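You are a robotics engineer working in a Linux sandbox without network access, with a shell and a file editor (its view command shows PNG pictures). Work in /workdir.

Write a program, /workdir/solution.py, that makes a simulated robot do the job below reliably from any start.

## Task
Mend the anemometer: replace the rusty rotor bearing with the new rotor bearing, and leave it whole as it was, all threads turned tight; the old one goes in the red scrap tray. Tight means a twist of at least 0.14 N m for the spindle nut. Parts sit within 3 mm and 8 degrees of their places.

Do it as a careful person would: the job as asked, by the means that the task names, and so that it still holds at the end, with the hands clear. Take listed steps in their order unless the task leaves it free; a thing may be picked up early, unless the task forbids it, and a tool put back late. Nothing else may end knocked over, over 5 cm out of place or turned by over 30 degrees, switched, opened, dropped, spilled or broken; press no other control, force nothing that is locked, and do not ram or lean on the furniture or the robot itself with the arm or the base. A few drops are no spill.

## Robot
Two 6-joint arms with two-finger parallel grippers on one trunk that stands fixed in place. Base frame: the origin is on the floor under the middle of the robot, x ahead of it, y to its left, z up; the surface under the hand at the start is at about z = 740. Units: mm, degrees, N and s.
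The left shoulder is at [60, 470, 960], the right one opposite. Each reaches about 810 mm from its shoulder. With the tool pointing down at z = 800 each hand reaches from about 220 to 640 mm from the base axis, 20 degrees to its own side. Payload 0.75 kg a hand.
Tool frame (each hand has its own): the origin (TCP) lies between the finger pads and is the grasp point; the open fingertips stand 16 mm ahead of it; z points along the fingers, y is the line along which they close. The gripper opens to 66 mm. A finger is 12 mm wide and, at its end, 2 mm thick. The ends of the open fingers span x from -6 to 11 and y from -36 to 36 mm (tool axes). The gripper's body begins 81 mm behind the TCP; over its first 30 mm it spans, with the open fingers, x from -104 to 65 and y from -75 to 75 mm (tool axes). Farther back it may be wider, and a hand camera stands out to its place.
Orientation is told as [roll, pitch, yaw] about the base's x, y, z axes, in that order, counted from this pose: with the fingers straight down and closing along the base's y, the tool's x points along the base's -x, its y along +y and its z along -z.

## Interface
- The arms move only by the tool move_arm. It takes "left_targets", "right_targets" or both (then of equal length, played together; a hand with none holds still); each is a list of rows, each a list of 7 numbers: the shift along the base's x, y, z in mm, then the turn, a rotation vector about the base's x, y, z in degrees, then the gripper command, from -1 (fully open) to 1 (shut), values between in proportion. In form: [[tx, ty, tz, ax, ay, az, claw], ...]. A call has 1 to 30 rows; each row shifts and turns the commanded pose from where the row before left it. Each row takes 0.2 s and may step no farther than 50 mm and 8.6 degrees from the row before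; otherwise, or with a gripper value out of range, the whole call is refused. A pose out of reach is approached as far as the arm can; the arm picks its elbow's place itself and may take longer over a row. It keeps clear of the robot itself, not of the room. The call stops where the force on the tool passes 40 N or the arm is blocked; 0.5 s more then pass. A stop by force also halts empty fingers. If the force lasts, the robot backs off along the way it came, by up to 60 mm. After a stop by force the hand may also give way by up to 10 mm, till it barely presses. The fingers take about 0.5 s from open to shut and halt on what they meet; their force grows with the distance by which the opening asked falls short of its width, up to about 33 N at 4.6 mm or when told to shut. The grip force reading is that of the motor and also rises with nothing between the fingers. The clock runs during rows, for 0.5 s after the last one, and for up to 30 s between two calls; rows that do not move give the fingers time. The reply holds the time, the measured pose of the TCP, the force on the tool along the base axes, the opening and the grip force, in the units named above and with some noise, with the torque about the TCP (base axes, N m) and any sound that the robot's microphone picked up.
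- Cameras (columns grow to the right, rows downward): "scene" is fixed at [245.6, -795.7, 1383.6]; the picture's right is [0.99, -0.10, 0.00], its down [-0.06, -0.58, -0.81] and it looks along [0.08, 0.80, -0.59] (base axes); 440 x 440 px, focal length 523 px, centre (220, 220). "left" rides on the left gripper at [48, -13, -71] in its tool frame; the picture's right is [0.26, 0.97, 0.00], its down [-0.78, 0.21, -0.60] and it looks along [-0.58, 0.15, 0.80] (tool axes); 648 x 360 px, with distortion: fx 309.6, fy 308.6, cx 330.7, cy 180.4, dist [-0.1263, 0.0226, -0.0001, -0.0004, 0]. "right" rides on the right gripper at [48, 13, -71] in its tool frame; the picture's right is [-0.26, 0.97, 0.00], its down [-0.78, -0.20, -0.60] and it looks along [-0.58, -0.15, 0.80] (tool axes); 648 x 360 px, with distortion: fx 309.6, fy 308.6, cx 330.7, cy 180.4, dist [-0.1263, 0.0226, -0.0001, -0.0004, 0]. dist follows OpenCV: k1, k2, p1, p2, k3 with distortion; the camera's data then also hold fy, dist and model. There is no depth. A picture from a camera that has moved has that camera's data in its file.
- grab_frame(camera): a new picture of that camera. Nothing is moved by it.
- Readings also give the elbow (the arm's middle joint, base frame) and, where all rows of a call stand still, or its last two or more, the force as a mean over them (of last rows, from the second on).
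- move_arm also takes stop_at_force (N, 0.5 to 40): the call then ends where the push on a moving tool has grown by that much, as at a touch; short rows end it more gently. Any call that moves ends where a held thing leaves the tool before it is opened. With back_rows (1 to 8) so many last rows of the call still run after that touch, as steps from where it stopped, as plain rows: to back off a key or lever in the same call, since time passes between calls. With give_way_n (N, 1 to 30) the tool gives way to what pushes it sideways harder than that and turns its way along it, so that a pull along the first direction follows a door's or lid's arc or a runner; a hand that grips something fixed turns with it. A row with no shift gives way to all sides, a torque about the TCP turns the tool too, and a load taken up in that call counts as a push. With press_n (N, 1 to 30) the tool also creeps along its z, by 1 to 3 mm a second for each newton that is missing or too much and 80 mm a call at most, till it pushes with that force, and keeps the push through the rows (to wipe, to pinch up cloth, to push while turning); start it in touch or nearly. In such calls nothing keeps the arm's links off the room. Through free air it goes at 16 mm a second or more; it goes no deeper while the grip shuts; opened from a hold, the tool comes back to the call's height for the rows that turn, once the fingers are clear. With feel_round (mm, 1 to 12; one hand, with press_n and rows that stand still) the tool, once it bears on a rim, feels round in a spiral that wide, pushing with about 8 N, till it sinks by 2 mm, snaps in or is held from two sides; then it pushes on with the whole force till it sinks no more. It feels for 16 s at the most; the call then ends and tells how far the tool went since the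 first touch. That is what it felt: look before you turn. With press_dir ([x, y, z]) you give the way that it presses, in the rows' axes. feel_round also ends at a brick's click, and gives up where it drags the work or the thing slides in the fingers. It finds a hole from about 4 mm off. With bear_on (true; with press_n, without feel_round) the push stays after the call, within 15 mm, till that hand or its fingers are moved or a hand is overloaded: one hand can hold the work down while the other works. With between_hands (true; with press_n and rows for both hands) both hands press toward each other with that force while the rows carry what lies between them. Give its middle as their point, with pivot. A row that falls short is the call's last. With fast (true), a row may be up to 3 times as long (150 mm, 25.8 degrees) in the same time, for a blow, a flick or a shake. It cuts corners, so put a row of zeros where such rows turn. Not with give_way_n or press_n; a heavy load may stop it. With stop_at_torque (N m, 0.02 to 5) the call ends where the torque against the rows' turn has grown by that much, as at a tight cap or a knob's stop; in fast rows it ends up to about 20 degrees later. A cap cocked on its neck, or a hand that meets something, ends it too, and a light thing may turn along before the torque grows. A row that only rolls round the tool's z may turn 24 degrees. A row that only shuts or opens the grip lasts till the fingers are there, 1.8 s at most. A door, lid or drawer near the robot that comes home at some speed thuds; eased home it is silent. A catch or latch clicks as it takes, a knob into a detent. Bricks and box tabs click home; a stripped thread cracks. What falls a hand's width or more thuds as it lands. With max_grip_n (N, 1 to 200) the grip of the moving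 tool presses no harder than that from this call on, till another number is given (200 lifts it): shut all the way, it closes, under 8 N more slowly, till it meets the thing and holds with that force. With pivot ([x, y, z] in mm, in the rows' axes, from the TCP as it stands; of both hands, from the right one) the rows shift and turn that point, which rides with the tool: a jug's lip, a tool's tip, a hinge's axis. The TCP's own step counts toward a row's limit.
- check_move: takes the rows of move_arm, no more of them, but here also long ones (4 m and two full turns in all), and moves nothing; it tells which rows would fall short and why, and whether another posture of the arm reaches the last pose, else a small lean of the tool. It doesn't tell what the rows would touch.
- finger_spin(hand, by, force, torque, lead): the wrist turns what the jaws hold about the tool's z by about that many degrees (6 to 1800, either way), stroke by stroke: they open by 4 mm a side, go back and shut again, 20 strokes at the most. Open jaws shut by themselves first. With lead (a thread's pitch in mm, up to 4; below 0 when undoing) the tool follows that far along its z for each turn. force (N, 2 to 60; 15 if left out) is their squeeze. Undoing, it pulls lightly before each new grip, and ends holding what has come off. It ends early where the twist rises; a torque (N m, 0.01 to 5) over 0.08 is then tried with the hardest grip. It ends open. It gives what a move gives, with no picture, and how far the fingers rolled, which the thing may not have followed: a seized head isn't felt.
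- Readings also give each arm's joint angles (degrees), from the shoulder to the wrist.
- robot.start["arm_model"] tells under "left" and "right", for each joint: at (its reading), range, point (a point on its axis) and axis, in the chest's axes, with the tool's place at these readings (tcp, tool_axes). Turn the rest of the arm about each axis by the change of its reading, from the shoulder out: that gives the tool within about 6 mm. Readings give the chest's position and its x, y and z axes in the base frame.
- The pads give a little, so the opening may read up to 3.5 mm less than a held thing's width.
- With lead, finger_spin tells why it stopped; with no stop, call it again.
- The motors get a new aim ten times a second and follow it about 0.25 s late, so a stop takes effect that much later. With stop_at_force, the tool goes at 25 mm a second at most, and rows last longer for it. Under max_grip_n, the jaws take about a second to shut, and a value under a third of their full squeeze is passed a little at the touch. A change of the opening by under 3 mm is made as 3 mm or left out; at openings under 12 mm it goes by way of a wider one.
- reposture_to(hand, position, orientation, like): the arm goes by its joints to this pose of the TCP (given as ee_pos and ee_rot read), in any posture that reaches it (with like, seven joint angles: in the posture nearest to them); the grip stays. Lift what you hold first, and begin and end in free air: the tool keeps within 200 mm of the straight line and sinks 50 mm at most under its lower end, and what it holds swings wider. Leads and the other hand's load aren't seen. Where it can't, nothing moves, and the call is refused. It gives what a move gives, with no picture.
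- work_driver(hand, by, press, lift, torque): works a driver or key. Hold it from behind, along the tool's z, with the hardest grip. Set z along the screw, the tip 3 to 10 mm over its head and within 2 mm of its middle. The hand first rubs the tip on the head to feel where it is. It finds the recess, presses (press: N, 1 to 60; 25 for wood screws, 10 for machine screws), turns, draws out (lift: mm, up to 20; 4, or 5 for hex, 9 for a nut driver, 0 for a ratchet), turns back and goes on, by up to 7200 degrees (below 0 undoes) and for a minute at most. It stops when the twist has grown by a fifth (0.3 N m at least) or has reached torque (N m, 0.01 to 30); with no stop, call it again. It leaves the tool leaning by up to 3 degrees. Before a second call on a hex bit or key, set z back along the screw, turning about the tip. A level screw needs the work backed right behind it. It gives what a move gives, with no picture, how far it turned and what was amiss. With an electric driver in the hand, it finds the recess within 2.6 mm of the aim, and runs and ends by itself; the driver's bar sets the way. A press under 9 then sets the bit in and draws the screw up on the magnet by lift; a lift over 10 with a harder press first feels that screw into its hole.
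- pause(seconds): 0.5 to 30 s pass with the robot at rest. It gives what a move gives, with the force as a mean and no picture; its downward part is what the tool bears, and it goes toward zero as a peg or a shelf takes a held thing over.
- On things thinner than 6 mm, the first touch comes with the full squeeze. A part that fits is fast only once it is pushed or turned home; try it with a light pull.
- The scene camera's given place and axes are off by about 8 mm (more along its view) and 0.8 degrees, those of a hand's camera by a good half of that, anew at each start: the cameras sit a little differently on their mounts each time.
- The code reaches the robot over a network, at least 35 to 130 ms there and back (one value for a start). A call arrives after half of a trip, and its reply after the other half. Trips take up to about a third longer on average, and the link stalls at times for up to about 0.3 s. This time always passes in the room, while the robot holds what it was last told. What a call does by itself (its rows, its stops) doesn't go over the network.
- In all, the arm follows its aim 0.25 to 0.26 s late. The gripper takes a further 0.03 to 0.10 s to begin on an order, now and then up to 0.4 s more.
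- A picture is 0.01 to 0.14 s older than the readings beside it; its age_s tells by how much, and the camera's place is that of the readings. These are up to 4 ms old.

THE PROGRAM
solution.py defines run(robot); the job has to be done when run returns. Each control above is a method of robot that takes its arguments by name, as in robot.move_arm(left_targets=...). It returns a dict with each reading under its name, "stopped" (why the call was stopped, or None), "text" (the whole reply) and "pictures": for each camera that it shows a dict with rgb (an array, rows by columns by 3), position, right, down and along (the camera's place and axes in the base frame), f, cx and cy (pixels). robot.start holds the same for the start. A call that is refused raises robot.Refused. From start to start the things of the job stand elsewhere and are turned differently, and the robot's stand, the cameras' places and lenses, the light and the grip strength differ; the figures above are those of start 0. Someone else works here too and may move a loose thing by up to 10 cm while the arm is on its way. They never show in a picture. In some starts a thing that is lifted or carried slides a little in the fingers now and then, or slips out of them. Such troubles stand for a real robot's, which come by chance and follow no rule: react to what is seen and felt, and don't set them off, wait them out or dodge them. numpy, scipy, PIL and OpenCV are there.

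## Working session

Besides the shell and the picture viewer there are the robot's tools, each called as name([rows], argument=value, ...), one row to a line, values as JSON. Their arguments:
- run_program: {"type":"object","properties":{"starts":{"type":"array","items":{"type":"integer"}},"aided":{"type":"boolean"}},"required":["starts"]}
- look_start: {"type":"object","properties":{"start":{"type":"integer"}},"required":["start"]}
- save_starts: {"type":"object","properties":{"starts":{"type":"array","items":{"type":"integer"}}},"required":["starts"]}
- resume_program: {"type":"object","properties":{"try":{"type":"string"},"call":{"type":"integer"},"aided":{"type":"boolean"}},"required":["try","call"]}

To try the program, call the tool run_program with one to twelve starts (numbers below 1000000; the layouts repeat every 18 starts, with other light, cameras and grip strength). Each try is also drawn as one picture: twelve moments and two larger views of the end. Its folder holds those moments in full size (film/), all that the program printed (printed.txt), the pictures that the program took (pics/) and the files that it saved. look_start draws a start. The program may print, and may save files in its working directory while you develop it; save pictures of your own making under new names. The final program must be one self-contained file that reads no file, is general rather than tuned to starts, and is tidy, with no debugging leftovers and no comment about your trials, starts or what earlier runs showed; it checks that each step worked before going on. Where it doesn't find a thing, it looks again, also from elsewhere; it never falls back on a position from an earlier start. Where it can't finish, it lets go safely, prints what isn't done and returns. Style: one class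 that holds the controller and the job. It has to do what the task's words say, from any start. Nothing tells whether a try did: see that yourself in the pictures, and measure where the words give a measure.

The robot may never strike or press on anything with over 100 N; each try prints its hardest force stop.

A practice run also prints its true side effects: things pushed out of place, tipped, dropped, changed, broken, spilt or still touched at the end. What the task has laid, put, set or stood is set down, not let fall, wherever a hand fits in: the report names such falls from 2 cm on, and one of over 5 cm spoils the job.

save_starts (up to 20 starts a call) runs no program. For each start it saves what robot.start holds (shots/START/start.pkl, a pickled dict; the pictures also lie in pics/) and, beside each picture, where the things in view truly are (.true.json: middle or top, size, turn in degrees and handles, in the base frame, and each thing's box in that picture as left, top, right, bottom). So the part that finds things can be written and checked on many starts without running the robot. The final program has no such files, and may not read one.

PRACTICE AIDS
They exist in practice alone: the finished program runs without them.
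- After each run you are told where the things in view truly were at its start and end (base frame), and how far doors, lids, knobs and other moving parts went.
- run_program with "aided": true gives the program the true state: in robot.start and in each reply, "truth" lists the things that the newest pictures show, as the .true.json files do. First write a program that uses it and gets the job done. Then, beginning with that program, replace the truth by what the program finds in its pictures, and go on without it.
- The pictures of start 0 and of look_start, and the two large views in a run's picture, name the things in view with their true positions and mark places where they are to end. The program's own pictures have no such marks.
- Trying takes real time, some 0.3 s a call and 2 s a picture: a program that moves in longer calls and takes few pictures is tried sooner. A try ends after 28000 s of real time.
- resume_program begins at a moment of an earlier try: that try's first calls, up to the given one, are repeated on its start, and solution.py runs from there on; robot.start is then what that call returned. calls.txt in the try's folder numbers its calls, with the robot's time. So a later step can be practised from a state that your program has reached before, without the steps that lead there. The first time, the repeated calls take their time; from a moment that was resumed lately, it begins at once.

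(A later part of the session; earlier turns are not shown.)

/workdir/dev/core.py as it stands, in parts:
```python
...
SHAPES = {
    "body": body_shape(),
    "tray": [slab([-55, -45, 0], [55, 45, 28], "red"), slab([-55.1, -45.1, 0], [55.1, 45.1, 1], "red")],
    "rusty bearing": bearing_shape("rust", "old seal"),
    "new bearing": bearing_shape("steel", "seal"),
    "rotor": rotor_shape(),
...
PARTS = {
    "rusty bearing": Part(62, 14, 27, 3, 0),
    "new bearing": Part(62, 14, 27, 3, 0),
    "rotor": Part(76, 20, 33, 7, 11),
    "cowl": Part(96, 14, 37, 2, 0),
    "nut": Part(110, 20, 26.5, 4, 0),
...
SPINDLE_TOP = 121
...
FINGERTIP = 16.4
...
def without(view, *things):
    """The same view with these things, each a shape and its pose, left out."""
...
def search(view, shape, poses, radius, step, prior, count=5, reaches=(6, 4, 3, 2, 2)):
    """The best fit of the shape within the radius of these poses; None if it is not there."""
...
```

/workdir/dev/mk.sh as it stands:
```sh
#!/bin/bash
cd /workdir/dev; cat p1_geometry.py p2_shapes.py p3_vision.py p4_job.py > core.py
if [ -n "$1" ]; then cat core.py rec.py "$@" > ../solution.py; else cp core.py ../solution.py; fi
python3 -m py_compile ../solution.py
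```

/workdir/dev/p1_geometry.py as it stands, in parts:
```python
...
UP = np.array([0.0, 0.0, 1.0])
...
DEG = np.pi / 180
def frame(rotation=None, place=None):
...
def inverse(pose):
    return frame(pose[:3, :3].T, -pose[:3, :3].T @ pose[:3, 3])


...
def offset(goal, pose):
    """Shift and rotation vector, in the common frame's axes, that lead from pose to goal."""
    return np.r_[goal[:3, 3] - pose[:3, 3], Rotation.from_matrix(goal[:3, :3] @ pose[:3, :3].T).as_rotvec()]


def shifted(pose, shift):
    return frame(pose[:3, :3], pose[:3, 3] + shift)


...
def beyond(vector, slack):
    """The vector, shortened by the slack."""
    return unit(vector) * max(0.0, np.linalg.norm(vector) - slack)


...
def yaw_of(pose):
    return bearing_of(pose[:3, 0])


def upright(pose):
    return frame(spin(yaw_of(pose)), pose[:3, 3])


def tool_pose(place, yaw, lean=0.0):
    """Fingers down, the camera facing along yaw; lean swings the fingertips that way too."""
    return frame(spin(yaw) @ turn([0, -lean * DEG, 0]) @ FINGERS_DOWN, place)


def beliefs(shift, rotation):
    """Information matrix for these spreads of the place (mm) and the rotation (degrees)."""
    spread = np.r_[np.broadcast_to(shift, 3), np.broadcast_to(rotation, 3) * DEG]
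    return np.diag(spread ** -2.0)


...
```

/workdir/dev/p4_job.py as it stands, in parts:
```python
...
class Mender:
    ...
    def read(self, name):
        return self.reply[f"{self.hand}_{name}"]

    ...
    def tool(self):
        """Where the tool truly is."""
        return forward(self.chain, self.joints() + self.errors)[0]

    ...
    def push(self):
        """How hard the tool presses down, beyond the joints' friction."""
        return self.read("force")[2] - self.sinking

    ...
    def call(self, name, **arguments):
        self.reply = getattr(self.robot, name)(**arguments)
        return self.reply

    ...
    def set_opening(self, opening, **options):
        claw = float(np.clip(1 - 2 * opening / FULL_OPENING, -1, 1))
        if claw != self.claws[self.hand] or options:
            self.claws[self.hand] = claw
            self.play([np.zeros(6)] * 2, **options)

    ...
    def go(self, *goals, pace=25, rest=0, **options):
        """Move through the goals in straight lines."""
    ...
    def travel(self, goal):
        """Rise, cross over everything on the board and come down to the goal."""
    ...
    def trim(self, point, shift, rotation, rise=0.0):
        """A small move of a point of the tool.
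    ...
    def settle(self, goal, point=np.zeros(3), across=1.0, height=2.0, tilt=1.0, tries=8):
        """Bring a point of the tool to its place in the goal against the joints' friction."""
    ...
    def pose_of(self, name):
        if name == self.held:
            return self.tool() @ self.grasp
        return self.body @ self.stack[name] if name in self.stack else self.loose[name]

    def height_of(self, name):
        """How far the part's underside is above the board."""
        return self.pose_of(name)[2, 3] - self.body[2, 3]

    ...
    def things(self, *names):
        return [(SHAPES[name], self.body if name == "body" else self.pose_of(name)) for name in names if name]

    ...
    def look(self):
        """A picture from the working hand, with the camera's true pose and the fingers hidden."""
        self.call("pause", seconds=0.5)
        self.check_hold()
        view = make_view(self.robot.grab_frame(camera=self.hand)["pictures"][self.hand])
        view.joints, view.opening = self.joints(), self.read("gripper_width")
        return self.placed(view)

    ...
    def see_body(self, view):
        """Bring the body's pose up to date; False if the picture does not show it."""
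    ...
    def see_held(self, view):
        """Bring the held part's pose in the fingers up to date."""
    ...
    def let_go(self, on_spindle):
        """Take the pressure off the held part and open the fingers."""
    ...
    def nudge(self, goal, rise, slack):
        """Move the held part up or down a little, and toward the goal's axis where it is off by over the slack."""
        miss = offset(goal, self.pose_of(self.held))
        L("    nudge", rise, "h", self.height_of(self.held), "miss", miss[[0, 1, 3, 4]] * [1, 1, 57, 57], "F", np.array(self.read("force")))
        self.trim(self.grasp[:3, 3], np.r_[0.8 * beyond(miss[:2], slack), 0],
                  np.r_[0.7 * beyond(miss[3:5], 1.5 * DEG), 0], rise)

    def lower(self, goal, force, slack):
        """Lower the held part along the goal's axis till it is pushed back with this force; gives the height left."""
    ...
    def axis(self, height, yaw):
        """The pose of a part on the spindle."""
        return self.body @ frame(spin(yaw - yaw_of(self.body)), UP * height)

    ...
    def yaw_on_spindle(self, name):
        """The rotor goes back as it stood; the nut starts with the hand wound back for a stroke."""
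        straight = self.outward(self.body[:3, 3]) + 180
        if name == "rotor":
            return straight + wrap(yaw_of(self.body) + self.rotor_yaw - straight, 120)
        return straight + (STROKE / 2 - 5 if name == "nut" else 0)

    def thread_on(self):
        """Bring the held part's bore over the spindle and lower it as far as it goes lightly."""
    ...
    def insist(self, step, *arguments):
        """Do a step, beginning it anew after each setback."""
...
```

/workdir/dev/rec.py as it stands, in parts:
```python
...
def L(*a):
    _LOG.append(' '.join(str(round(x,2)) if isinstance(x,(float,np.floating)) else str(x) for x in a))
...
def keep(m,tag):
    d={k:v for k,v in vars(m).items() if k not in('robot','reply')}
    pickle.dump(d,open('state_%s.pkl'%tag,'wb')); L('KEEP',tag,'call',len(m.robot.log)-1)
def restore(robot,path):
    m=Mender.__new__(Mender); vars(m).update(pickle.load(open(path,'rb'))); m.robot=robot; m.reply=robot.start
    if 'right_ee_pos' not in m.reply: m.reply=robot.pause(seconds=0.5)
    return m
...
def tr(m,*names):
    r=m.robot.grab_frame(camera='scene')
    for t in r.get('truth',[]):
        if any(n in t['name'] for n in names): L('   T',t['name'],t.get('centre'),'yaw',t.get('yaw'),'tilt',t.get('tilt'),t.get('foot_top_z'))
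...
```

```bash
cd /workdir/dev; sed -n 1,400p p4_job.py
```

```text
# ---------------------------------------------------------------------------------------------
# The controller and the job
# ---------------------------------------------------------------------------------------------

CRUISE_HEIGHT = 170
GRIP_FORCE = 20
STROKE = 300
WIDE_REACHES = (10, 8, 6, 4, 3, 2, 2)


class Mender:
    """Drives one arm through the repair while the other waits aside.

    A step that can be tried again raises InterruptedError; RuntimeError ends the job.
    """

    def __init__(self, robot):
        self.robot = robot
        self.reply = robot.start
        self.claws = {"left": -1.0, "right": -1.0}
        self.body = None
        self.stack = {name: frame(None, UP * PARTS[name].seat) for name in ("rusty bearing", "rotor", "cowl", "nut")}
        self.loose = {}
        self.held = self.grasp = None
        self.rotor_yaw = self.rising = self.sinking = 0.0
        self.use("right")

    # -- readings -----------------------------------------------------------------------------

    def use(self, hand):
        """Work with this hand from now on; it is not calibrated yet."""
        start = self.robot.start
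        self.hand = hand
        self.side = 1 if hand == "left" else -1
        self.chain = arm_chain(start, hand)
        self.shoulder = self.chain.points[1]
        self.errors = np.zeros(6)
        self.aim = self.read_pose(self.reply)
        self.given_mount = inverse(self.read_pose(start)) @ make_view(start["pictures"][hand]).pose
        self.mount = self.given_mount

    def read(self, name):
        return self.reply[f"{self.hand}_{name}"]

    def read_pose(self, reply):
        rotation = Rotation.from_euler("xyz", reply[self.hand + "_ee_rot"], degrees=True).as_matrix()
        return frame(rotation @ FINGERS_DOWN, reply[self.hand + "_ee_pos"])

    def joints(self):
        """The motors' angles, made finer by the reading of the tool's pose."""
        coarse = np.radians(self.read("joint angles"))[JOINTS]
        pose, jacobian = forward(self.chain, coarse)
        weights = np.r_[[10.0] * 3, [25 / DEG] * 3]
        rows = np.vstack([jacobian * weights[:, None], np.eye(6) * 5 / DEG])
        miss = np.r_[offset(self.read_pose(self.reply), pose) * weights, np.zeros(6)]
        return coarse + np.linalg.lstsq(rows, miss, rcond=None)[0]

    def tool(self):
        """Where the tool truly is."""
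        return forward(self.chain, self.joints() + self.errors)[0]

    def outward(self, place):
        return bearing_of(place - self.shoulder)

    def swing(self, pose):
        """How far the camera faces away from straight out."""
        return wrap(yaw_of(pose) + 180 - self.outward(pose[:3, 3]))

    def push(self):
        """How hard the tool presses down, beyond the joints' friction."""
        return self.read("force")[2] - self.sinking

    def pull(self):
        return self.rising - self.read("force")[2]

    # -- motion -------------------------------------------------------------------------------

    def call(self, name, **arguments):
        self.reply = getattr(self.robot, name)(**arguments)
        return self.reply

    def play(self, steps, **options):
        """Send shifts and rotation vectors as rows; False if the robot stopped them."""
        rows = [[*map(float, step[:3]), *map(float, np.degrees(step[3:])), self.claws[self.hand]] for step in steps]
        for first in range(0, len(rows), 30):
            stopped = self.call("move_arm", **{self.hand + "_targets": rows[first:first + 30]}, **options)["stopped"]
            for step in steps[first:first + 30]:
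                self.aim = frame(turn(step[3:]) @ self.aim[:3, :3], self.aim[:3, 3] + step[:3])
            if stopped:
                self.aim = self.read_pose(self.reply)
            self.check_hold()
            if stopped:
                return False
        return True

    def check_hold(self):
        if self.held and self.read("gripper_width") < PARTS[self.held].width - 14:
            name = self.held
            self.loose[name], self.held = self.pose_of(name), None
            raise InterruptedError(f"the {name} slipped out of the fingers")

    def swing_to(self, goal):
        """Go by the joints, in free air; afterwards the commanded pose is known exactly."""
        joints = self.joints_for(goal)
        self.aim = forward(self.chain, joints)[0]
        angles = Rotation.from_matrix(self.aim[:3, :3] @ FINGERS_DOWN).as_euler("xyz", degrees=True)
        self.call("reposture_to", hand=self.hand, position=self.aim[:3, 3].tolist(), orientation=angles.tolist(),
                  like=np.insert(np.degrees(joints), 2, 0).tolist())

    def roll(self, degrees, pace=20, rise=0.0, **options):
        """Turn the last joint; positive is anticlockwise from above."""
        count = int(np.ceil(abs(degrees) / pace))
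        lift = self.steps_to(self.joints(), shifted(self.tool(), UP * rise), 50)[0][0]
        step = (lift + np.r_[0, 0, 0, -self.aim[:3, 2] * degrees * DEG]) / count
        return self.play([step] * count + [np.zeros(6)] * 2, **options)

    def set_opening(self, opening, **options):
        claw = float(np.clip(1 - 2 * opening / FULL_OPENING, -1, 1))
        if claw != self.claws[self.hand] or options:
            self.claws[self.hand] = claw
            self.play([np.zeros(6)] * 2, **options)

    def joints_for(self, goal):
        """The motors' angles at which the tool truly stands at the goal; None if out of reach."""
        near = np.radians([-self.side * self.outward(goal[:3, 3]), 25, 70, 0, 85, self.side * self.swing(goal)])
        joints = solve_joints(self.chain, goal, near)
        if joints is None:
            return None
        joints = joints - self.errors
        low, high = self.chain.limits.T
        margin = np.radians([5, 3, 12, 5, 3, 5])
        return joints if (joints > low + margin).all() and (joints < high - 3 * DEG).all() else None

    def within_reach(self, pose):
        """The pose, with the fingertips swung outward as far as is needed to get there."""
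        axis = spin(self.outward(pose[:3, 3])) @ [0, -DEG, 0]
        for lean in range(0, 46, 5):
            leaning = frame(turn(axis * lean) @ pose[:3, :3], pose[:3, 3])
            if self.joints_for(leaning) is not None:
                return leaning
        raise RuntimeError("a place is out of the arm's reach")

    def steps_to(self, joints, goal, pace):
        """Rows that take the tool straight to the goal, and the joints there."""
        start = forward(self.chain, joints + self.errors)[0]
        way = offset(goal, start)
        count = int(max(1, np.ceil(np.linalg.norm(way[:3]) / pace), np.ceil(np.linalg.norm(way[3:]) / (7 * DEG))))
        steps = []
        for share in np.arange(1, count + 1) / count:
            pose = frame(turn(way[3:] * share) @ start[:3, :3], start[:3, 3] + way[:3] * share)
            solved = solve_joints(self.chain, pose, joints + self.errors)
            if solved is None:
                raise RuntimeError("a place is out of the arm's reach")
            aim = solved - self.errors
            steps.append(offset(forward(self.chain, aim)[0], forward(self.chain, joints)[0]))
            joints = aim
        return steps, joints

    def go(self, *goals, pace=25, rest=0, **options):
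        """Move through the goals in straight lines."""
        joints, steps = self.joints(), []
        for goal in goals:
            more, joints = self.steps_to(joints, goal, pace)
            steps += more
        if not self.play(steps + [np.zeros(6)] * rest, **options):
            raise InterruptedError("the arm was stopped on its way")

    def travel(self, goal):
        """Rise, cross over everything on the board and come down to the goal."""
        start = self.tool()
        ends = [np.r_[pose[:2, 3], max(pose[2, 3], self.body[2, 3] + CRUISE_HEIGHT), self.swing(pose)]
                for pose in (start, goal)]
        count = int(np.ceil(max(np.linalg.norm((ends[1] - ends[0])[:3]) / 100, abs(ends[1][3] - ends[0][3]) / 60)))
        if np.linalg.norm(goal[:2, 3] - start[:2, 3]) < 12 and abs(ends[1][3] - ends[0][3]) < 12:
            return self.go(goal)
        way = [self.within_reach(tool_pose(end[:3], self.outward(end[:3]) + end[3]))
               for end in np.linspace(*ends, count + 1)]
        return self.go(*way, goal)

    def miss(self, goal, point):
        """What a point of the tool lacks of its place in the goal, and the tool of its orientation."""
        pose = self.tool()
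        return np.r_[apply(goal, point) - apply(pose, point), offset(goal, pose)[3:]]

    def trim(self, point, shift, rotation, rise=0.0):
        """A small move of a point of the tool.

        The shift is made by the elbow and the wrist alone, as the big joints stick and then jump.
        """
        pose, jacobian = forward(self.chain, self.joints() + self.errors)
        jacobian[:3] += np.cross(jacobian[3:].T, pose[:3, :3] @ point).T
        change = np.linalg.solve(jacobian, np.r_[UP * rise, rotation])
        change[2:5] += np.linalg.solve(jacobian[:3, 2:5], shift)
        joints = solve_joints(self.chain, self.aim, self.joints())
        joints = self.joints() if joints is None else joints
        step = offset(forward(self.chain, joints + change)[0], forward(self.chain, joints)[0])
        count = int(max(np.linalg.norm(step[:3]) / 6, np.linalg.norm(step[3:]) / (5 * DEG))) + 1
        if not self.play([step / count] * count + [np.zeros(6)]):
            raise InterruptedError("the arm met something")

    def settle(self, goal, point=np.zeros(3), across=1.0, height=2.0, tilt=1.0, tries=8):
        """Bring a point of the tool to its place in the goal against the joints' friction."""
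        for _ in range(tries):
            miss = self.miss(goal, point)
            L("    settle", miss * U, np.array(self.read("force")))
            if (np.hypot(*miss[:2]) < across and abs(miss[2]) < height and np.hypot(*miss[3:5]) < tilt * DEG
                    and abs(miss[5]) < 3 * DEG):
                return
            rotation = np.r_[beyond(miss[3:5], 0.7 * tilt * DEG), beyond(miss[5:], DEG)]
            self.trim(point, 0.85 * np.r_[miss[:2], beyond(miss[2:3], height / 3)], rotation)

    # -- what is where ------------------------------------------------------------------------

    def pose_of(self, name):
        if name == self.held:
            return self.tool() @ self.grasp
        return self.body @ self.stack[name] if name in self.stack else self.loose[name]

    def height_of(self, name):
        """How far the part's underside is above the board."""
        return self.pose_of(name)[2, 3] - self.body[2, 3]

    def assembly(self):
        """The body with the parts that are on it, in the body's frame."""
        return SHAPES["body"] + [solid for name, pose in self.stack.items() for solid in moved(SHAPES[name], pose)]

    def things(self, *names):
        return [(SHAPES[name], self.body if name == "body" else self.pose_of(name)) for name in names if name]

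    def all_but(self, *names):
        """The shapes and poses of all other known things that are not in the hand."""
        return self.things(*(name for name in ("body", *self.stack, *self.loose) if name not in names))

    def obstacles(self, things):
        """Points on these things, and on a slope behind the board where other things may stand."""
        behind = [[BOARD_CORNERS[1, 0] + 20 + z / 2, y, z] for y in range(-400, 401, 20) for z in range(0, 301, 20)]
        return np.vstack([apply(self.body, behind)] + [apply(pose, outline_of(shape)) for shape, pose in things])

    def on_board(self, points, margin=0):
        flat = apply(inverse(self.body), points)[..., :2]
        return bool(((flat > BOARD_CORNERS[0] + margin) & (flat < BOARD_CORNERS[1] - margin)).all())

    # -- looking ------------------------------------------------------------------------------

    def look(self):
        """A picture from the working hand, with the camera's true pose and the fingers hidden."""
        self.call("pause", seconds=0.5)
        self.check_hold()
        view = make_view(self.robot.grab_frame(camera=self.hand)["pictures"][self.hand])
        view.joints, view.opening = self.joints(), self.read("gripper_width")
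        return self.placed(view)

    def placed(self, view):
        view.tool = forward(self.chain, view.joints + self.errors)[0]
        view.pose = view.tool @ self.mount
        view.hidden[:] = 0
        for side in (-1, 1):
            hide(view, apply(view.tool, np.vstack(finger_lines(view.opening, side, 70))), 5)
        return view

    def see_rotor(self, view, wide=False):
        """Bring the yaw of the rotor on the spindle up to date."""
        view = without(view, *self.things(*(name for name in self.stack if name != "rotor")))
        pose, prior = self.pose_of("rotor"), beliefs(1, [0.5, 0.5, 10])
        found = fit(view, SHAPES["rotor"], pose, prior)
        if wide or found.match < 0.7:
            turned = [pose @ frame(spin(yaw)) for yaw in range(-60, 60, 4)]
            found = search(view, SHAPES["rotor"], turned, 1, 3, prior, 3)
        if found is not None:
            self.stack["rotor"][:3, :3] = spin(yaw_of(inverse(self.body) @ found.pose))

    def see_body(self, view):
        """Bring the body's pose up to date; False if the picture does not show it."""
        view, expected = without(view, *self.things(self.held)), upright(self.body)
        prior = beliefs(4, [0.4, 0.4, 3])
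        if "rotor" in self.stack:
            self.see_rotor(view)
        found = fit(view, self.assembly(), expected, prior)
        if found.match < 0.7:
            found = search(view, self.assembly(), [expected], 24, 2, prior, 2) or found
        L("  body", found.match, found.shown, offset(found.pose, expected) * U)
        if found.match > 0.6:
            self.body = found.pose
        return found.match > 0.6

    def see_held(self, view):
        """Bring the held part's pose in the fingers up to date."""
        shape, guess = SHAPES[self.held], view.tool @ self.grasp
        prior = beliefs([4, 0.5, 4], [0.6, 6, 5])
        found = fit(view, shape, guess, prior)
        if found.match < 0.75:
            guesses = [guess @ twist([0, 0, z, 0, tilt * DEG, 0]) for z in range(-12, 13, 3) for tilt in (-20, 0, 20)]
            other = search(view, shape, guesses, 9, 1.5, prior, 4)
            found = other if other is not None and other.match > found.match else found
        L("  held", self.held, found.match, found.shown, offset(inverse(guess) @ found.pose, np.eye(4)) * U, (inverse(view.tool) @ found.pose)[:3, 3])
        if found.match < 0.5:
            raise InterruptedError(f"the {self.held} cannot be made out in the fingers")
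        self.grasp = inverse(view.tool) @ found.pose

    def see_loose(self, view, name, middle, radius):
        """Search for a loose thing on the board; True if it is there."""
        view = without(view, *self.things(self.held), *self.all_but(name))
        yaws = {"tray": range(0, 180, 15), "rotor": range(0, 120, 10)}.get(name, [0])
        if radius < 20 and name in self.loose:
            yaws = [yaw_of(self.loose[name])]
        level = self.body[2, 3] + (PARTS[name].rest if name in PARTS else 0)
        poses = [frame(spin(yaw), [*middle[:2], level]) for yaw in yaws]
        step = 2 if radius < 20 else 6 if is_large(SHAPES[name]) else 3
        found = search(view, SHAPES[name], poses, radius, step, beliefs([8, 8, 1.5], [1, 1, 10]), 6)
        L("  loose", name, radius, found and (round(found.match, 2), round(found.shown, 2), apply(inverse(self.body), found.pose[:3, 3])))
        if found is None or not self.on_board(found.pose[:3, 3], -10):
            return False
        self.loose[name] = found.pose
        return True

    def lookouts(self, near):
        """Poses from which the camera covers the board, the nearest to this place first."""
        for swing, across in ((0, (130,)), (70, (250, 130, 10, -110)), (-70, (250, 130, 10, -110))):
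            targets = [apply(self.body, [x, self.side * y, 0]) for x in (-130, -40, 50) for y in across]
            for target in sorted(targets, key=lambda target: np.linalg.norm(target - near)):
                yaw = yaw_of(self.body) + swing
                pose = tool_pose(target + spin(yaw) @ [-40, 0, 215], yaw)
                if np.linalg.norm((pose[:3, 3] - self.shoulder)[:2]) < 600 and abs(self.swing(pose)) < 140:
                    yield target, self.within_reach(pose)

    def survey(self, *names):
        """Search the board for these loose things."""
        near = self.loose[names[0]][:3, 3] if names[0] in self.loose else apply(self.body, [-130, 0, 0])
        for name in names:
            self.loose.pop(name, None)
        for target, pose in self.lookouts(near):
            self.travel(pose)
            view = self.look()
            for name in names:
                if name not in self.loose:
                    self.see_loose(view, name, target, 280)
            if all(name in self.loose for name in names):
                return
        raise RuntimeError("cannot find the " + " and the ".join(name for name in names if name not in self.loose))

    # -- finding the anemometer and calibrating on it -----------------------------------------

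    def step_aside(self):
        self.go(tool_pose([280, 380 * self.side, 1080], 0))

    def overviews(self):
        """Pictures of the table: the scene camera's first, then those of each hand."""
        yield make_view(self.robot.grab_frame(camera="scene")["pictures"]["scene"])
        yield make_view(self.robot.start["pictures"]["scene"])
        for hand in ("right", "left"):
            self.use(hand)
            for x, y in ((330, 130), (420, 150), (250, 150), (330, 330), (440, 330)):
                self.go(tool_pose([x, y * self.side, 1020], 0))
                view = self.look()
                self.step_aside()
                yield view

    def mast(self):
        """The assembly without the rotor's arms and cups, whose yaw may be any."""
        return SHAPES["body"] + [solid for name, pose in self.stack.items()
                                 for solid in moved(SHAPES[name][:1] if name != "nut" else SHAPES[name], pose)] \
            + moved(SHAPES["cowl"][1:2], self.stack["cowl"])

    def find_anemometer(self):
        """Find it roughly, and choose the hand on its side."""
        for hand in ("left", "right"):
            self.use(hand)
            self.step_aside()
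        poses = [frame(spin(yaw), [420, y, BOARD_HEIGHT]) for y in (-320, 0, 320) for yaw in range(-45, 45, 15)]
        for view in self.overviews():
            found = search(view, self.mast(), poses, 160, 7, beliefs([15, 15, 5], [3, 3, 10]), 8)
            if found is not None:
                place = np.r_[found.pose[:2, 3], BOARD_HEIGHT]
                self.body = frame(spin(bearing_of(place) + wrap(yaw_of(found.pose) - bearing_of(place), 90)), place)
                L("found", found.merit, place, yaw_of(self.body))
                return self.use("left" if place[1] > 0 else "right")
        raise RuntimeError("cannot find the anemometer")

    def fit_fingers(self, view):
        """The tool's pose in the camera's frame, from the outline of the fingers."""
        view = SimpleNamespace(**{**vars(view), "hidden": np.zeros_like(view.hidden)})
        edges, prior = finger_edges(view.opening), beliefs(6, 0.6)
        guesses = likely_poses(view, edges, [shifted(view.tool, UP * z) for z in range(-12, 13, 3)], 12, 1.0, 2)
        best = max((fit(view, edges, pose, prior, expected=view.tool) for pose in guesses), key=lambda f: f.match)
        best.pose = inverse(view.pose) @ best.pose
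        return best

    def adjust(self, sightings, fingers):
        """Find the joints' errors, the camera's mount and the body's pose that explain the sightings."""
        body, mount = self.body, self.given_mount

        def weighed(seen, pose):
            scale = np.linalg.cholesky(seen.information + beliefs(50, 30)).T
            return scale @ offset(inverse(seen.pose) @ pose, np.eye(4))

        def misses(x):
            camera, thing = mount @ twist(x[6:12]), body @ twist(x[12:])
            rows = [weighed(seen, inverse(forward(self.chain, seen.joints + x[:6])[0] @ camera) @ thing)
                    for seen in sightings]
            rows += [weighed(seen, inverse(camera)) for seen in fingers]
```

```bash
cd /workdir/dev; sed -n 400,800p p4_job.py; cat e8.py; cat off.py
```

```text
            rows += [weighed(seen, inverse(camera)) for seen in fingers]
            lean = thing[:2, 2] / (0.1 * DEG)
            return np.r_[np.concatenate(rows) / 2, x[:12] / spread[:12], lean]

        spread = np.r_[0.01 * DEG, [2 * DEG] * 5, [5] * 3, [0.6 * DEG] * 3, [20] * 3, [3 * DEG] * 3]
        start = np.r_[self.errors, offset(inverse(mount) @ self.mount, np.eye(4)), np.zeros(6)]
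        x = least_squares(misses, start, x_scale=spread, loss="soft_l1", f_scale=2, max_nfev=30).x
        self.errors, self.mount, self.body = x[:6], mount @ twist(x[6:12]), body @ twist(x[12:])
        L("cal res", misses(x).std())

    def viewpoint(self, swing, height, back):
        """A reachable pose from which the camera faces the anemometer."""
        yaw = self.outward(self.body[:3, 3]) + swing
        place = self.body[:3, 3] + spin(yaw) @ [-back, 0, height]
        for nearer in range(0, 81, 10):
            pose = tool_pose(place + nearer * unit((self.shoulder - place) * [1, 1, 0]), yaw)
            if self.joints_for(pose) is not None:
                return pose
        return self.within_reach(pose)

    def calibrate(self):
        """Look at the anemometer from several sides and learn the arm's errors from it."""
        sightings, fingers = [], []
        self.swing_to(self.viewpoint(0, 230, 90))
        for place in ((0, 230, 90), (-45, 210, 60), (-70, 180, 10), (-15, 175, 15), (0, 190, 150), (45, 200, 70),
                      (70, 180, 15), (20, 175, 40), (-30, 220, 110), (30, 220, 110), (-90, 190, 50), (90, 190, 50)):
            swing, height, back = place
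            self.go(self.viewpoint(swing, height if sightings else max(height, 220), back))
            view = self.look()
            seen = self.fit_fingers(view)
            if seen.match > 0.75:
                fingers.append(seen)
                if not sightings:
                    self.mount = inverse(seen.pose)
                    view = self.placed(view)
            shape, radius = (self.assembly(), 36 if len(sightings) < 3 else 10) if sightings else (self.mast(), 80)
            found = search(view, shape, [self.body], radius, 3, beliefs(15, 5), 2, WIDE_REACHES)
            L("cal", swing, seen.match, found and (round(found.match, 2), round(found.shown, 2), offset(found.pose, self.body) * U))
            if found is not None:
                sightings.append(SimpleNamespace(pose=inverse(view.pose) @ found.pose, joints=view.joints,
                                                 information=found.information))
                self.adjust(sightings, fingers)
                self.see_rotor(self.placed(view), wide=len(sightings) == 1)
            if len(sightings) == 8:
                break
        if len(sightings) < 5 or not fingers:
            raise RuntimeError("cannot see the anemometer well enough")
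        self.rotor_yaw = yaw_of(self.stack["rotor"])
        L("res", np.degrees(self.errors), offset(inverse(self.given_mount) @ self.mount, np.eye(4)) * U, self.body[:3, 3], "rotor", self.rotor_yaw)

    def feel_friction(self):
        """Learn what the force reads while the tool rises and sinks freely over the anemometer."""
        self.travel(self.viewpoint(0, 155, 0))
        readings = []
        for rise in (4, 4, 4, 4, -4, -4, -4, -4):
            self.go(shifted(self.tool(), UP * rise), pace=4, rest=1)
            readings.append(self.read("force")[2])
        self.rising, self.sinking = np.mean(readings[1:4]), np.mean(readings[5:])
        L("friction", np.array(readings))

    # -- taking and setting down --------------------------------------------------------------

    def grip_pose(self, name, pose, yaw, lean=0.0):
        """Where the tool takes a part that stands at this pose."""
        pads = pose[:3, 3] + UP * (PARTS[name].fingertips + 5)
        return tool_pose(pads, yaw, lean) @ frame(None, [-1.8, 0, 5 - FINGERTIP])

    def plan_grip(self, name, swing=0.0):
        """The grip, as near to this swing as may be, that is within reach and clear of other things."""
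        pose = self.pose_of(name)
        outward = self.outward(pose[:3, 3])
        if name == "rotor":
            ways = [(yaw_of(pose) + 60 + 120 * k, 0) for k in range(3)]
        else:
            ways = [(outward + turned, 0) for turned in range(-120, 121, 15)]
        if name not in self.stack and name != "rotor":
            ways += [(outward, lean) for lean in (8, 16, 24)]
        points = self.obstacles(self.things(*self.loose) if name in self.stack else self.all_but(name))
        ranked = []
        for yaw, lean in ways:
            grip = self.grip_pose(name, pose, yaw, lean)
            if self.joints_for(grip) is not None and self.joints_for(shifted(grip, UP * 20)) is not None:
                clearance = hand_clearance(grip, PARTS[name].width + 14, points)
                ranked.append((min(clearance, 12) - 0.03 * abs(self.swing(grip) - swing) - 0.3 * lean, clearance, grip))
        if not ranked:
            raise RuntimeError(f"the {name} is out of reach")
        _, clearance, grip = max(ranked, key=lambda entry: entry[0])
        L("  grip", name, "clearance", clearance, "swing", self.swing(grip))
        return grip

    def approach(self, name):
        """Hover over the part and see where it is now; gives the grip."""
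        for _ in range(4):
            grip = self.plan_grip(name)
            self.travel(self.within_reach(shifted(grip, UP * 38)))
            self.set_opening(PARTS[name].width + 14)
            view = self.look()
            if name in self.stack:
                if self.see_body(view):
                    return self.plan_grip(name, self.swing(grip))
            elif self.see_loose(view, name, self.loose[name][:3, 3], 12):
                better = self.plan_grip(name, self.swing(grip))
                if abs(self.swing(better) - self.swing(grip)) < 20:
                    return better
            elif not self.see_loose(view, name, self.loose[name][:3, 3], 120):
                self.survey(name)
        raise InterruptedError(f"the {name} cannot be made out")

    def close_on(self, name, force=GRIP_FORCE):
        """Shut the fingers on the part that stands between them."""
        self.set_opening(0, max_grip_n=force)
        if abs(self.read("gripper_width") - PARTS[name].width) > 4:
            self.set_opening(PARTS[name].width + 14)
            raise InterruptedError(f"the fingers did not close on the {name}")
        tool, pose = self.tool(), self.pose_of(name)
        turned = wrap(yaw_of(pose) - yaw_of(tool), 120) if name == "rotor" else 0
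        self.grasp = inverse(tool) @ frame(spin(yaw_of(tool) + turned), pose[:3, 3])
        self.grasp[1, 3] = 0
        self.stack.pop(name, None)
        self.loose.pop(name, None)
        self.held = name

    def take(self, name):
        grip = self.approach(name)
        self.go(shifted(grip, UP * 20), shifted(grip, UP * 4), pace=10)
        self.settle(grip)
        self.close_on(name)

    def let_go(self, on_spindle):
        """Take the pressure off the held part and open the fingers."""
        for _ in range(12):
            if self.push() < 2:
                break
            self.go(shifted(self.tool(), UP * 2), rest=1)
        name, pose = self.held, upright(self.pose_of(self.held))
        if on_spindle:
            self.stack[name] = frame(spin(yaw_of(pose) - yaw_of(self.body)), UP * self.height_of(name))
        else:
            self.loose[name] = pose
        self.held = None
        self.set_opening(PARTS[name].width + 12)

    def nudge(self, goal, rise, slack):
        """Move the held part up or down a little, and toward the goal's axis where it is off by over the slack."""
        miss = offset(goal, self.pose_of(self.held))
        L("    nudge", rise, "h", self.height_of(self.held), "miss", miss[[0, 1, 3, 4]] * [1, 1, 57, 57], "F", np.array(self.read("force")))
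        self.trim(self.grasp[:3, 3], np.r_[0.8 * beyond(miss[:2], slack), 0],
                  np.r_[0.7 * beyond(miss[3:5], 1.5 * DEG), 0], rise)

    def lower(self, goal, force, slack):
        """Lower the held part along the goal's axis till it is pushed back with this force; gives the height left."""
        for _ in range(50):
            left = self.pose_of(self.held)[2, 3] - goal[2, 3]
            if self.push() > force or left < -3:
                break
            self.nudge(goal, -np.clip(left / 2, 2.5, 6), slack)
        L("  lowered", left, self.push())
        return left

    def plan_parking(self, name, reserved=()):
        """A pose on the board where the part and the hand that holds it are clear of everything."""
        things = self.all_but(name, *(("cowl", "nut") if name == "rotor" and "nut" in self.stack else ())) + list(reserved)
        points, outline = self.obstacles(things), outline_of(SHAPES[name], 10)
        tree = cKDTree(np.vstack([apply(pose, outline_of(shape) * scale)[:, :2]
                                  for shape, pose in things for scale in (1, 0.6, 0.2)]))
        spots = apply(self.body, [[x, y, PARTS[name].rest] for x in range(-160, 101, 10) for y in range(-330, 331, 10)])
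        reach = np.linalg.norm((spots - self.shoulder)[:, :2], axis=1)
        spots = spots[np.argsort(np.linalg.norm(spots - self.body[:3, 3], axis=1) + np.abs(reach - 440))]
        for gap, farthest in ((40, 530), (28, 560), (15, 580)):
            for spot in spots:
                if not 290 < np.linalg.norm((spot - self.shoulder)[:2]) < farthest or tree.query(spot[:2])[0] < gap + 14:
                    continue
                for swing in (0, 20, -20, 40, -40, 60, -60):
                    yaw = self.outward(spot) + swing
                    pose = frame(spin(yaw + 180), spot)
                    placed, grip = apply(pose, outline), self.grip_pose(name, pose, yaw)
                    if (self.on_board(placed, 0 if name == "rotor" else 25) and tree.query(placed[:, :2])[0].min() > gap
                            and hand_clearance(grip, PARTS[name].width + 14, points) > 15
                            and self.joints_for(grip) is not None):
                        return pose
        raise RuntimeError(f"there is no room to put the {name} down")

    def plan_scrapping(self):
        """The middle of the tray, with the fingers opening along its length if the arm can reach that."""
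        tray, name = self.loose["tray"], self.held
        place = tray[:3, 3] + UP * TRAY_FLOOR
        outward = self.outward(place)
        yaws = [outward + wrap(yaw_of(tray) + 90 - outward, 180), outward]
        for yaw, lean in [(yaws[0], 0)] + [(outward, lean) for lean in (0, 8, 16, 24)]:
            pose = frame(spin(yaw + 180) @ turn([0, lean * DEG, 0]), place + UP * lean / 4)
            if self.joints_for(shifted(pose, UP * 45) @ inverse(self.grasp)) is not None:
                return pose
        raise RuntimeError("the tray is out of reach")

    def is_bare(self, view, name, pose):
        """Whether the picture shows nothing but board where the part is to stand."""
        outline = outline_of(SHAPES[name], 3) * [1, 1, 0]
        points = np.vstack([apply(pose, outline + 25 * unit(outline) * k) for k in (-0.4, 0, 0.5, 1)])
        pixels = pixels_of(view, np.c_[points[:, :2], np.full(len(points), self.body[2, 3])])
        tones = sample(view.tones, pixels)[in_sight(without(view, *self.things(name), *self.all_but()), pixels)]
        return len(tones) < 10 or (np.abs(tones - np.median(tones, axis=0)) > (45, 25)).any(1).mean() < 0.03

    def choose_place(self):
        """Hover over a place for the held part, and see that it is still fit for it."""
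        name = self.held
        for attempt in range(3):
            if name == "rusty bearing":
                place = self.plan_scrapping()
            else:
                rotor = [(SHAPES["rotor"], self.plan_parking("rotor"))] if "rotor" in self.stack else []
                place = self.plan_parking(name, rotor)
            self.travel(self.within_reach(shifted(place, UP * 120) @ inverse(self.grasp)))
            view = self.look()
            self.see_held(view)
            if name == "rusty bearing":
                if self.see_loose(view, "tray", place[:3, 3], 15):
                    return self.plan_scrapping()
                self.survey("tray")
            elif attempt or self.is_bare(view, name, place):
                return place
            else:
                L("NOT BARE")
                self.survey(*self.loose)
        raise InterruptedError("the tray cannot be made out")

    def set_down(self):
        place = self.choose_place()
        self.go(*(shifted(place, UP * height) @ inverse(self.grasp) for height in (45, 14)))
        left = self.lower(place, 3.5, 2.0)
        if left > 6:
            raise InterruptedError(f"the {self.held} met something on its way down")
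        self.let_go(on_spindle=False)
        self.go(self.within_reach(shifted(self.tool(), UP * 45)), pace=12)

    # -- taking apart -------------------------------------------------------------------------

    def axis(self, height, yaw):
        """The pose of a part on the spindle."""
        return self.body @ frame(spin(yaw - yaw_of(self.body)), UP * height)

    def body_lift(self, level):
        """How far the body has been dragged up from this level."""
        view, body = self.look(), self.body
        self.see_held(view)
        lift = self.body[2, 3] - level if self.see_body(view) else 0.0
        self.body = body
        return lift

    def draw_off(self):
        """Lift the held part off the spindle; one that sits tight is twisted to and fro meanwhile."""
        name = self.held
        view = self.look()
        self.see_held(view)
        self.see_body(view)
        self.body = upright(self.body)
        level, axis = self.body[2, 3], self.axis(0, yaw_of(self.pose_of(name)))
        tight, lift, next_look = False, 0.0, self.height_of(name) + 3
        for _ in range(70):
            height = self.height_of(name)
            if height > SPINDLE_TOP + 8:
                return
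            if tight and height < SPINDLE_TOP + 1 + lift:
                way = -150 if self.swing(self.tool()) > 0 else 150
                rise = np.clip(6 - 2 * lift - max(0, self.pull() - 3) / 2, -2, 6)
                self.roll(way, 22, rise / 2)
                self.roll(-way, 22, rise / 2)
                L("    twist", rise, "h", self.height_of(name), "F", np.array(self.read("force")), np.array(self.read("torque")))
                if np.linalg.norm(offset(axis, self.pose_of(name))[:2]) > 2.5:
                    self.nudge(axis, 0, 1.0)
            else:
                self.nudge(axis, 3 if height < PARTS[name].seat + 8 else 5, 1.0)
            if tight or self.pull() > 3.5 or self.height_of(name) > next_look:
                lift, next_look = self.body_lift(level), self.height_of(name) + 14
                tight = tight or lift > 1.5 or self.pull() > 5
                L("  lift", lift, "pull", self.pull(), "tight", tight)
                if lift > 4:
                    self.nudge(axis, 2 - lift, 1.0)
        raise RuntimeError(f"the {name} does not come off the spindle")

    def grip_nut(self, swing, force=GRIP_FORCE):
        """Wind the open hand round to this swing and take the nut."""
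        self.roll(swing - self.swing(self.tool()), 22)
        self.settle(self.grip_pose("nut", self.pose_of("nut"), yaw_of(self.tool()) + 180) @ frame(None, [0.6, 0, 0]))
        self.close_on("nut", force)

    def release_nut(self, height):
        self.held, self.stack["nut"] = None, frame(None, UP * height)
        self.set_opening(PARTS["nut"].width + 12)

    def unscrew(self):
        """Turn the nut stroke by stroke till it can be lifted."""
        seat = PARTS["nut"].seat
        self.go(shifted(self.approach("nut"), UP * 6), pace=10)
        for _ in range(16):
            height = self.height_of("nut")
            self.grip_nut(-STROKE / 2)
            before = self.tool()[2, 3]
            self.roll(STROKE, 16)
            height = min(height + THREAD_PITCH * STROKE / 360, seat + THREAD_LENGTH)
            L("  stroke", height, "rose", self.tool()[2, 3] - before, np.array(self.read("force")), np.array(self.read("torque")))
            if height > seat + THREAD_LENGTH - 1 and self.nut_lifts(before):
                return
            self.release_nut(height)
        raise RuntimeError("the nut does not come off")

    def nut_lifts(self, start):
        """Pull lightly; if the body comes along, lower it again."""
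        level, axis = self.body[2, 3], self.axis(0, yaw_of(self.pose_of("nut")))
        for _ in range(8):
            if self.tool()[2, 3] > start + 4.5 or self.pull() > 8:
                break
            self.nudge(axis, 2.5, 2.0)
        lift = self.body_lift(level)
        L("  nut lifts", self.tool()[2, 3] - start, "lift", lift, "pull", self.pull())
        if self.tool()[2, 3] - start - lift > 3 and lift < 2:
            return True
        for _ in range(10):
            if self.pull() < 0 and self.tool()[2, 3] < start + 2:
                break
            self.nudge(axis, -2.5, 2.0)
        return False

    def remove(self, name):
        """Take a part off the spindle; the rusty bearing goes into the tray, the others onto the board."""
        if name in self.stack:
            if name == "nut":
                self.unscrew()
            else:
                self.take(name)
            self.draw_off()
        elif self.held != name:
            self.survey(name)
            self.take(name)
        self.set_down()

    # -- putting together ---------------------------------------------------------------------

    def yaw_on_spindle(self, name):
        """The rotor goes back as it stood; the nut starts with the hand wound back for a stroke."""
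        straight = self.outward(self.body[:3, 3]) + 180
        if name == "rotor":
            return straight + wrap(yaw_of(self.body) + self.rotor_yaw - straight, 120)
        return straight + (STROKE / 2 - 5 if name == "nut" else 0)

    def thread_on(self):
        """Bring the held part's bore over the spindle and lower it as far as it goes lightly."""
        name = self.held
        yaw = self.yaw_on_spindle(name)
        self.travel(self.axis(SPINDLE_TOP + 22, yaw) @ inverse(self.grasp))
        view = self.look()
        self.see_held(view)
        if not self.see_body(view):
            raise InterruptedError("the spindle cannot be made out")
        self.body = upright(self.body)
        bore = self.grasp[:3, 3]
        self.settle(self.axis(SPINDLE_TOP + 7, yaw) @ inverse(self.grasp), bore, across=0.7, height=3.5, tilt=0.7)
        return self.lower(self.axis(PARTS[name].seat, yaw), 4, 0.4)

    def insist(self, step, *arguments):
        """Do a step, beginning it anew after each setback."""
        for _ in range(5):
            try:
                return step(*arguments)
            except InterruptedError as setback:
                reason = str(setback)
                L("SETBACK", reason)
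        raise RuntimeError(reason)

    def mend(self):
        self.find_anemometer()
        self.calibrate()
        self.feel_friction()
        self.survey("tray", "new bearing")
        keep(self, "ready")
        for name in ("nut", "cowl", "rotor", "rusty bearing"):
            self.remove(name)
            tr(self, "")
            mark(self, name.split()[0])


def mark(m,tag): m.call('pause',seconds=0.5); keep(m,tag)
def job(robot):
    m=restore(robot,'/workdir/runs/021_start3/state_rusty.pkl')
    m.insist(m.take,'new bearing'); m.go(shifted(m.tool(),UP*40)); m.see_held(m.look()); mark(m,'held')
    left=m.thread_on(); tr(m,'new','body'); mark(m,'touch'); m.look()
    for f in (10,16,22,28):
        if left<1: break
        left=m.lower(m.axis(62,yaw_of(m.pose_of('new bearing'))),f,1.0); tr(m,'new','body')
    m.look(); mark(m,'down')
"""offline helpers: replay a run's log, rebuild views"""
import pickle,sys,time,traceback
import core
from core import *
np.set_printoptions(precision=2,suppress=True,linewidth=190)
U=core.U=np.array([1,1,1,57.3,57.3,57.3])
def say(*a): print(' '.join(str(round(x,2)) if isinstance(x,(float,np.floating)) else str(x) for x in a).replace('np.float64','').replace('array',''))
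core.L=say
for n in('keep','mark','tr'): setattr(core,n,lambda *a:None)
def dec(p): return {**p,'rgb':cv2.imdecode(p['rgb'],1)[...,::-1]}
def full(r): return {**r,'pictures':{c:dec(p) for c,p in r['pictures'].items()}}
def getlog(run): return pickle.load(open('/workdir/runs/%s/log.pkl'%run,'rb'))
class Replay:
    """gives the logged replies in order; pictures by their turn"""
    class Refused(Exception): pass
    def __init__(s,run): s.log=getlog(run); s.start=full(s.log[0][2]); s.i=0
    def __getattr__(s,n):
        def f(**kw):
            s.i+=1
            while s.log[s.i][0]!=n or (n=='grab_frame' and s.log[s.i][1]!=kw): s.i+=1
            return full(s.log[s.i][2])
        return f
def load(run,state):
    log=getlog(run)
    m=Mender.__new__(Mender); vars(m).update(pickle.load(open('/workdir/runs/%s.pkl'%state,'rb')))
    views=[]
    for i,(n,kw,r) in enumerate(log):
        if m.hand+'_ee_pos' in r: m.reply=r
        if n=='grab_frame' and kw['camera']==m.hand:
            v=make_view(dec(r['pictures'][m.hand])); v.joints,v.opening=m.joints(),m.read('gripper_width'); v.i=i; v.raw=dec(r['pictures'][m.hand])['rgb']; v.truth=r.get('truth')
            views.append(m.placed(v))
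    return m,views
def overlay(view,items,box=None,scale=3):
    raw=view.raw if hasattr(view,'raw') else np.uint8(np.clip(view.rgb,0,255))
    im=cv2.resize(np.ascontiguousarray(raw[...,::-1]),None,fx=scale,fy=scale,interpolation=cv2.INTER_CUBIC)
    allp=[]
    for k,(shape,pose) in enumerate(items):
        e=edges_for(view,shape,pose,1.0); px=pixels_of(view,apply(pose,e.points)); ok=in_sight(view,px); allp.append(px[ok])
        for p in px[ok]: cv2.circle(im,tuple(np.int32((p+0.5)*scale-0.5+0.5)),1,[(0,255,0),(255,0,255),(0,255,255)][k%3],-1)
    if box:
        c=np.vstack(allp[:1]).mean(0)*scale; w,h=box; x=int(np.clip(c[0]-w/2,0,im.shape[1]-w)); y=int(np.clip(c[1]-h/2,0,im.shape[0]-h)); im=im[y:y+h,x:x+w]
    return im
def sheet(ims,cols,out='/workdir/pics/m.png'):
    ims=list(ims)
    while len(ims)%cols: ims.append(np.zeros_like(ims[0]))
    cv2.imwrite(out,np.vstack([np.hstack(ims[i:i+cols]) for i in range(0,len(ims),cols)]))
```

View /workdir/start0/pics/000_scene.png

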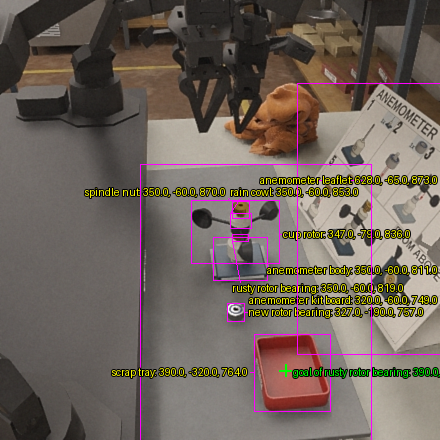

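```bash
cd /workdir/dev; cp p4_job.py p4_v1.txt; python3 - <<'E'
s=open('p4_job.py').read()
a=s.index('    def thread_on(self):'); b=s.index('    def insist(self')
new='''    def thread_on(self, depth, force):
        """Bring the held part's bore over the spindle and lower it toward this height; gives the height reached."""
        name = self.held
        yaw = self.yaw_on_spindle(name)
        self.travel(self.axis(SPINDLE_TOP + 24, yaw) @ inverse(self.grasp))
        self.settle(self.axis(SPINDLE_TOP + 20, yaw) @ inverse(self.grasp), self.grasp[:3, 3], 2.0, 5.0)
        view = self.look()
        self.see_held(view)
        if not self.see_body(view):
            raise InterruptedError("the spindle cannot be made out")
        self.body = upright(self.body)
        for _ in range(20):
            gap = self.height_of(name) - SPINDLE_TOP
            miss = offset(self.axis(0, yaw), self.pose_of(name))
            lined_up = np.hypot(*miss[:2]) < 0.7 and np.hypot(*miss[3:5]) < 2 * DEG
            if self.push() > force or gap < 1 or gap < 5 and lined_up:
                break
            self.nudge(self.axis(0, yaw), -4 if gap > 9 else -2 if gap > 5 else 0, 0.0)
        tr(self, name.split()[0], "body")
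        return depth + self.lower(self.axis(depth, yaw), force, 0.4)

    def see_on_spindle(self, view, name):
        """Bring the height of a part on the spindle up to date; False if it is not there."""
        view = without(view, *self.things(*(other for other in self.stack if self.stack[other][2, 3] > self.stack[name][2, 3])))
        poses = [self.axis(height, yaw_of(self.pose_of(name))) for height in range(PARTS[name].seat, SPINDLE_TOP, 2)]
        found = search(view, SHAPES[name], poses, 2, 1, beliefs([1, 1, 6], [4, 4, 10]), 4)
        L("  on spindle", name, found and (found.match, found.shown, offset(found.pose, self.body) * U))
        if found is not None:
            self.stack[name][2, 3] = found.pose[2, 3] - self.body[2, 3]
        return found is not None

    def press_home(self, name):
        """Push a part down onto its seat with the fingertips, one on each side of the spindle."""
        tips, yaw = np.array([3.0, 0.0, FINGERTIP]), yaw_of(self.tool()) + 180

        def over(height):
            return tool_pose(self.axis(height + PARTS[name].height, 0)[:3, 3], yaw) @ frame(None, -tips)

        self.go(over(self.height_of(name) + 10), pace=10)
        self.settle(over(self.height_of(name) + 10), tips, 1.5, 4.0, 1.5)
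        self.set_opening(17)
        for _ in range(50):
            miss = self.miss(over(PARTS[name].seat), tips)
            L("    press", miss * U, np.array(self.read("force")), self.read("gripper_width"))
            if self.push() > 30 or miss[2] > 4:
                break
            self.trim(tips, np.r_[0.8 * beyond(miss[:2], 0.7), 0], np.r_[0.7 * beyond(miss[3:5], 1.5 * DEG), 0], -4)
        tr(self, "new", "body")
        while self.push() > 2:
            self.go(shifted(self.tool(), UP * 4), rest=1)
            L("    ease", self.miss(over(PARTS[name].seat), tips) * U, np.array(self.read("force")))
        self.set_opening(PARTS[name].width + 14)
        self.go(over(PARTS[name].seat + 30), pace=10)
        view = self.look()
        self.see_body(view)
        self.see_on_spindle(view, name)

'''
s=s[:a]+new+s[b:]
s=s.replace("GRIP_FORCE = 20","GRIP_FORCE = 200")
open('p4_job.py','w').write(s)
E
cat > e8.py <<'E'
def mark(m,tag): m.call('pause',seconds=0.5); keep(m,tag)
def job(robot):
    m=restore(robot,'/workdir/runs/021_start3/state_rusty.pkl')
    m.insist(m.take,'new bearing'); m.go(shifted(m.tool(),UP*40)); m.see_held(m.look()); mark(m,'held')
    h=m.thread_on(100,8); tr(m,'new','body'); m.see_held(m.look()); mark(m,'touch')
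    m.let_go(True); tr(m,'new','body')
    m.press_home('new bearing'); mark(m,'down')
E
./mk.sh e8.py
```

```text
(no output)
```

resume_program(try="021_start3", call=326, aided=true)

```text
start 3: the program ran to its end; ended at 539 s after 97 calls; force stops 0; side effects: none; picture: runs/028_start3/film.png
truly, at the start (base frame, mm): new rotor bearing middle [341.0, -169.0, 757.0], turned 69.0 degrees; cup rotor middle [447.0, -79.0, 836.0], turned -90.0 degrees; rain cowl middle [450.0, -60.0, 853.0], turned -90.0 degrees; spindle nut middle [450.0, -60.0, 870.0], turned -90.0 degrees; rusty rotor bearing middle [450.0, -60.0, 819.0], turned -90.0 degrees; red scrap tray inside top [472.0, -237.0, 754.0], turned -94.0 degrees; scrap tray middle [472.0, -237.0, 764.0], turned -94.0 degrees; anemometer body middle [450.0, -60.0, 811.0], turned -90.0 degrees; anemometer kit board middle [420.0, -60.0, 749.0], turned -90.0 degrees; anemometer leaflet middle [698.0, -155.0, 873.0], turned -90.0 degrees
truly, at the end (base frame, mm): new rotor bearing middle [451.0, -59.0, 819.0], turned 67.0 degrees; cup rotor middle [363.0, -342.0, 771.0], turned -137.0 degrees; rain cowl middle [529.0, -361.0, 757.0], turned -63.0 degrees; spindle nut middle [301.0, -99.0, 760.0], turned 40.0 degrees; rusty rotor bearing middle [473.0, -235.0, 761.0], turned -154.0 degrees; anemometer body middle [451.0, -59.0, 811.0], turned -90.0 degrees; anemometer kit board middle [420.0, -60.0, 749.0], turned -90.0 degrees; scrap tray middle [472.0, -237.0, 764.0], turned -94.0 degrees; anemometer leaflet middle [698.0, -155.0, 873.0], turned -90.0 degrees
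```

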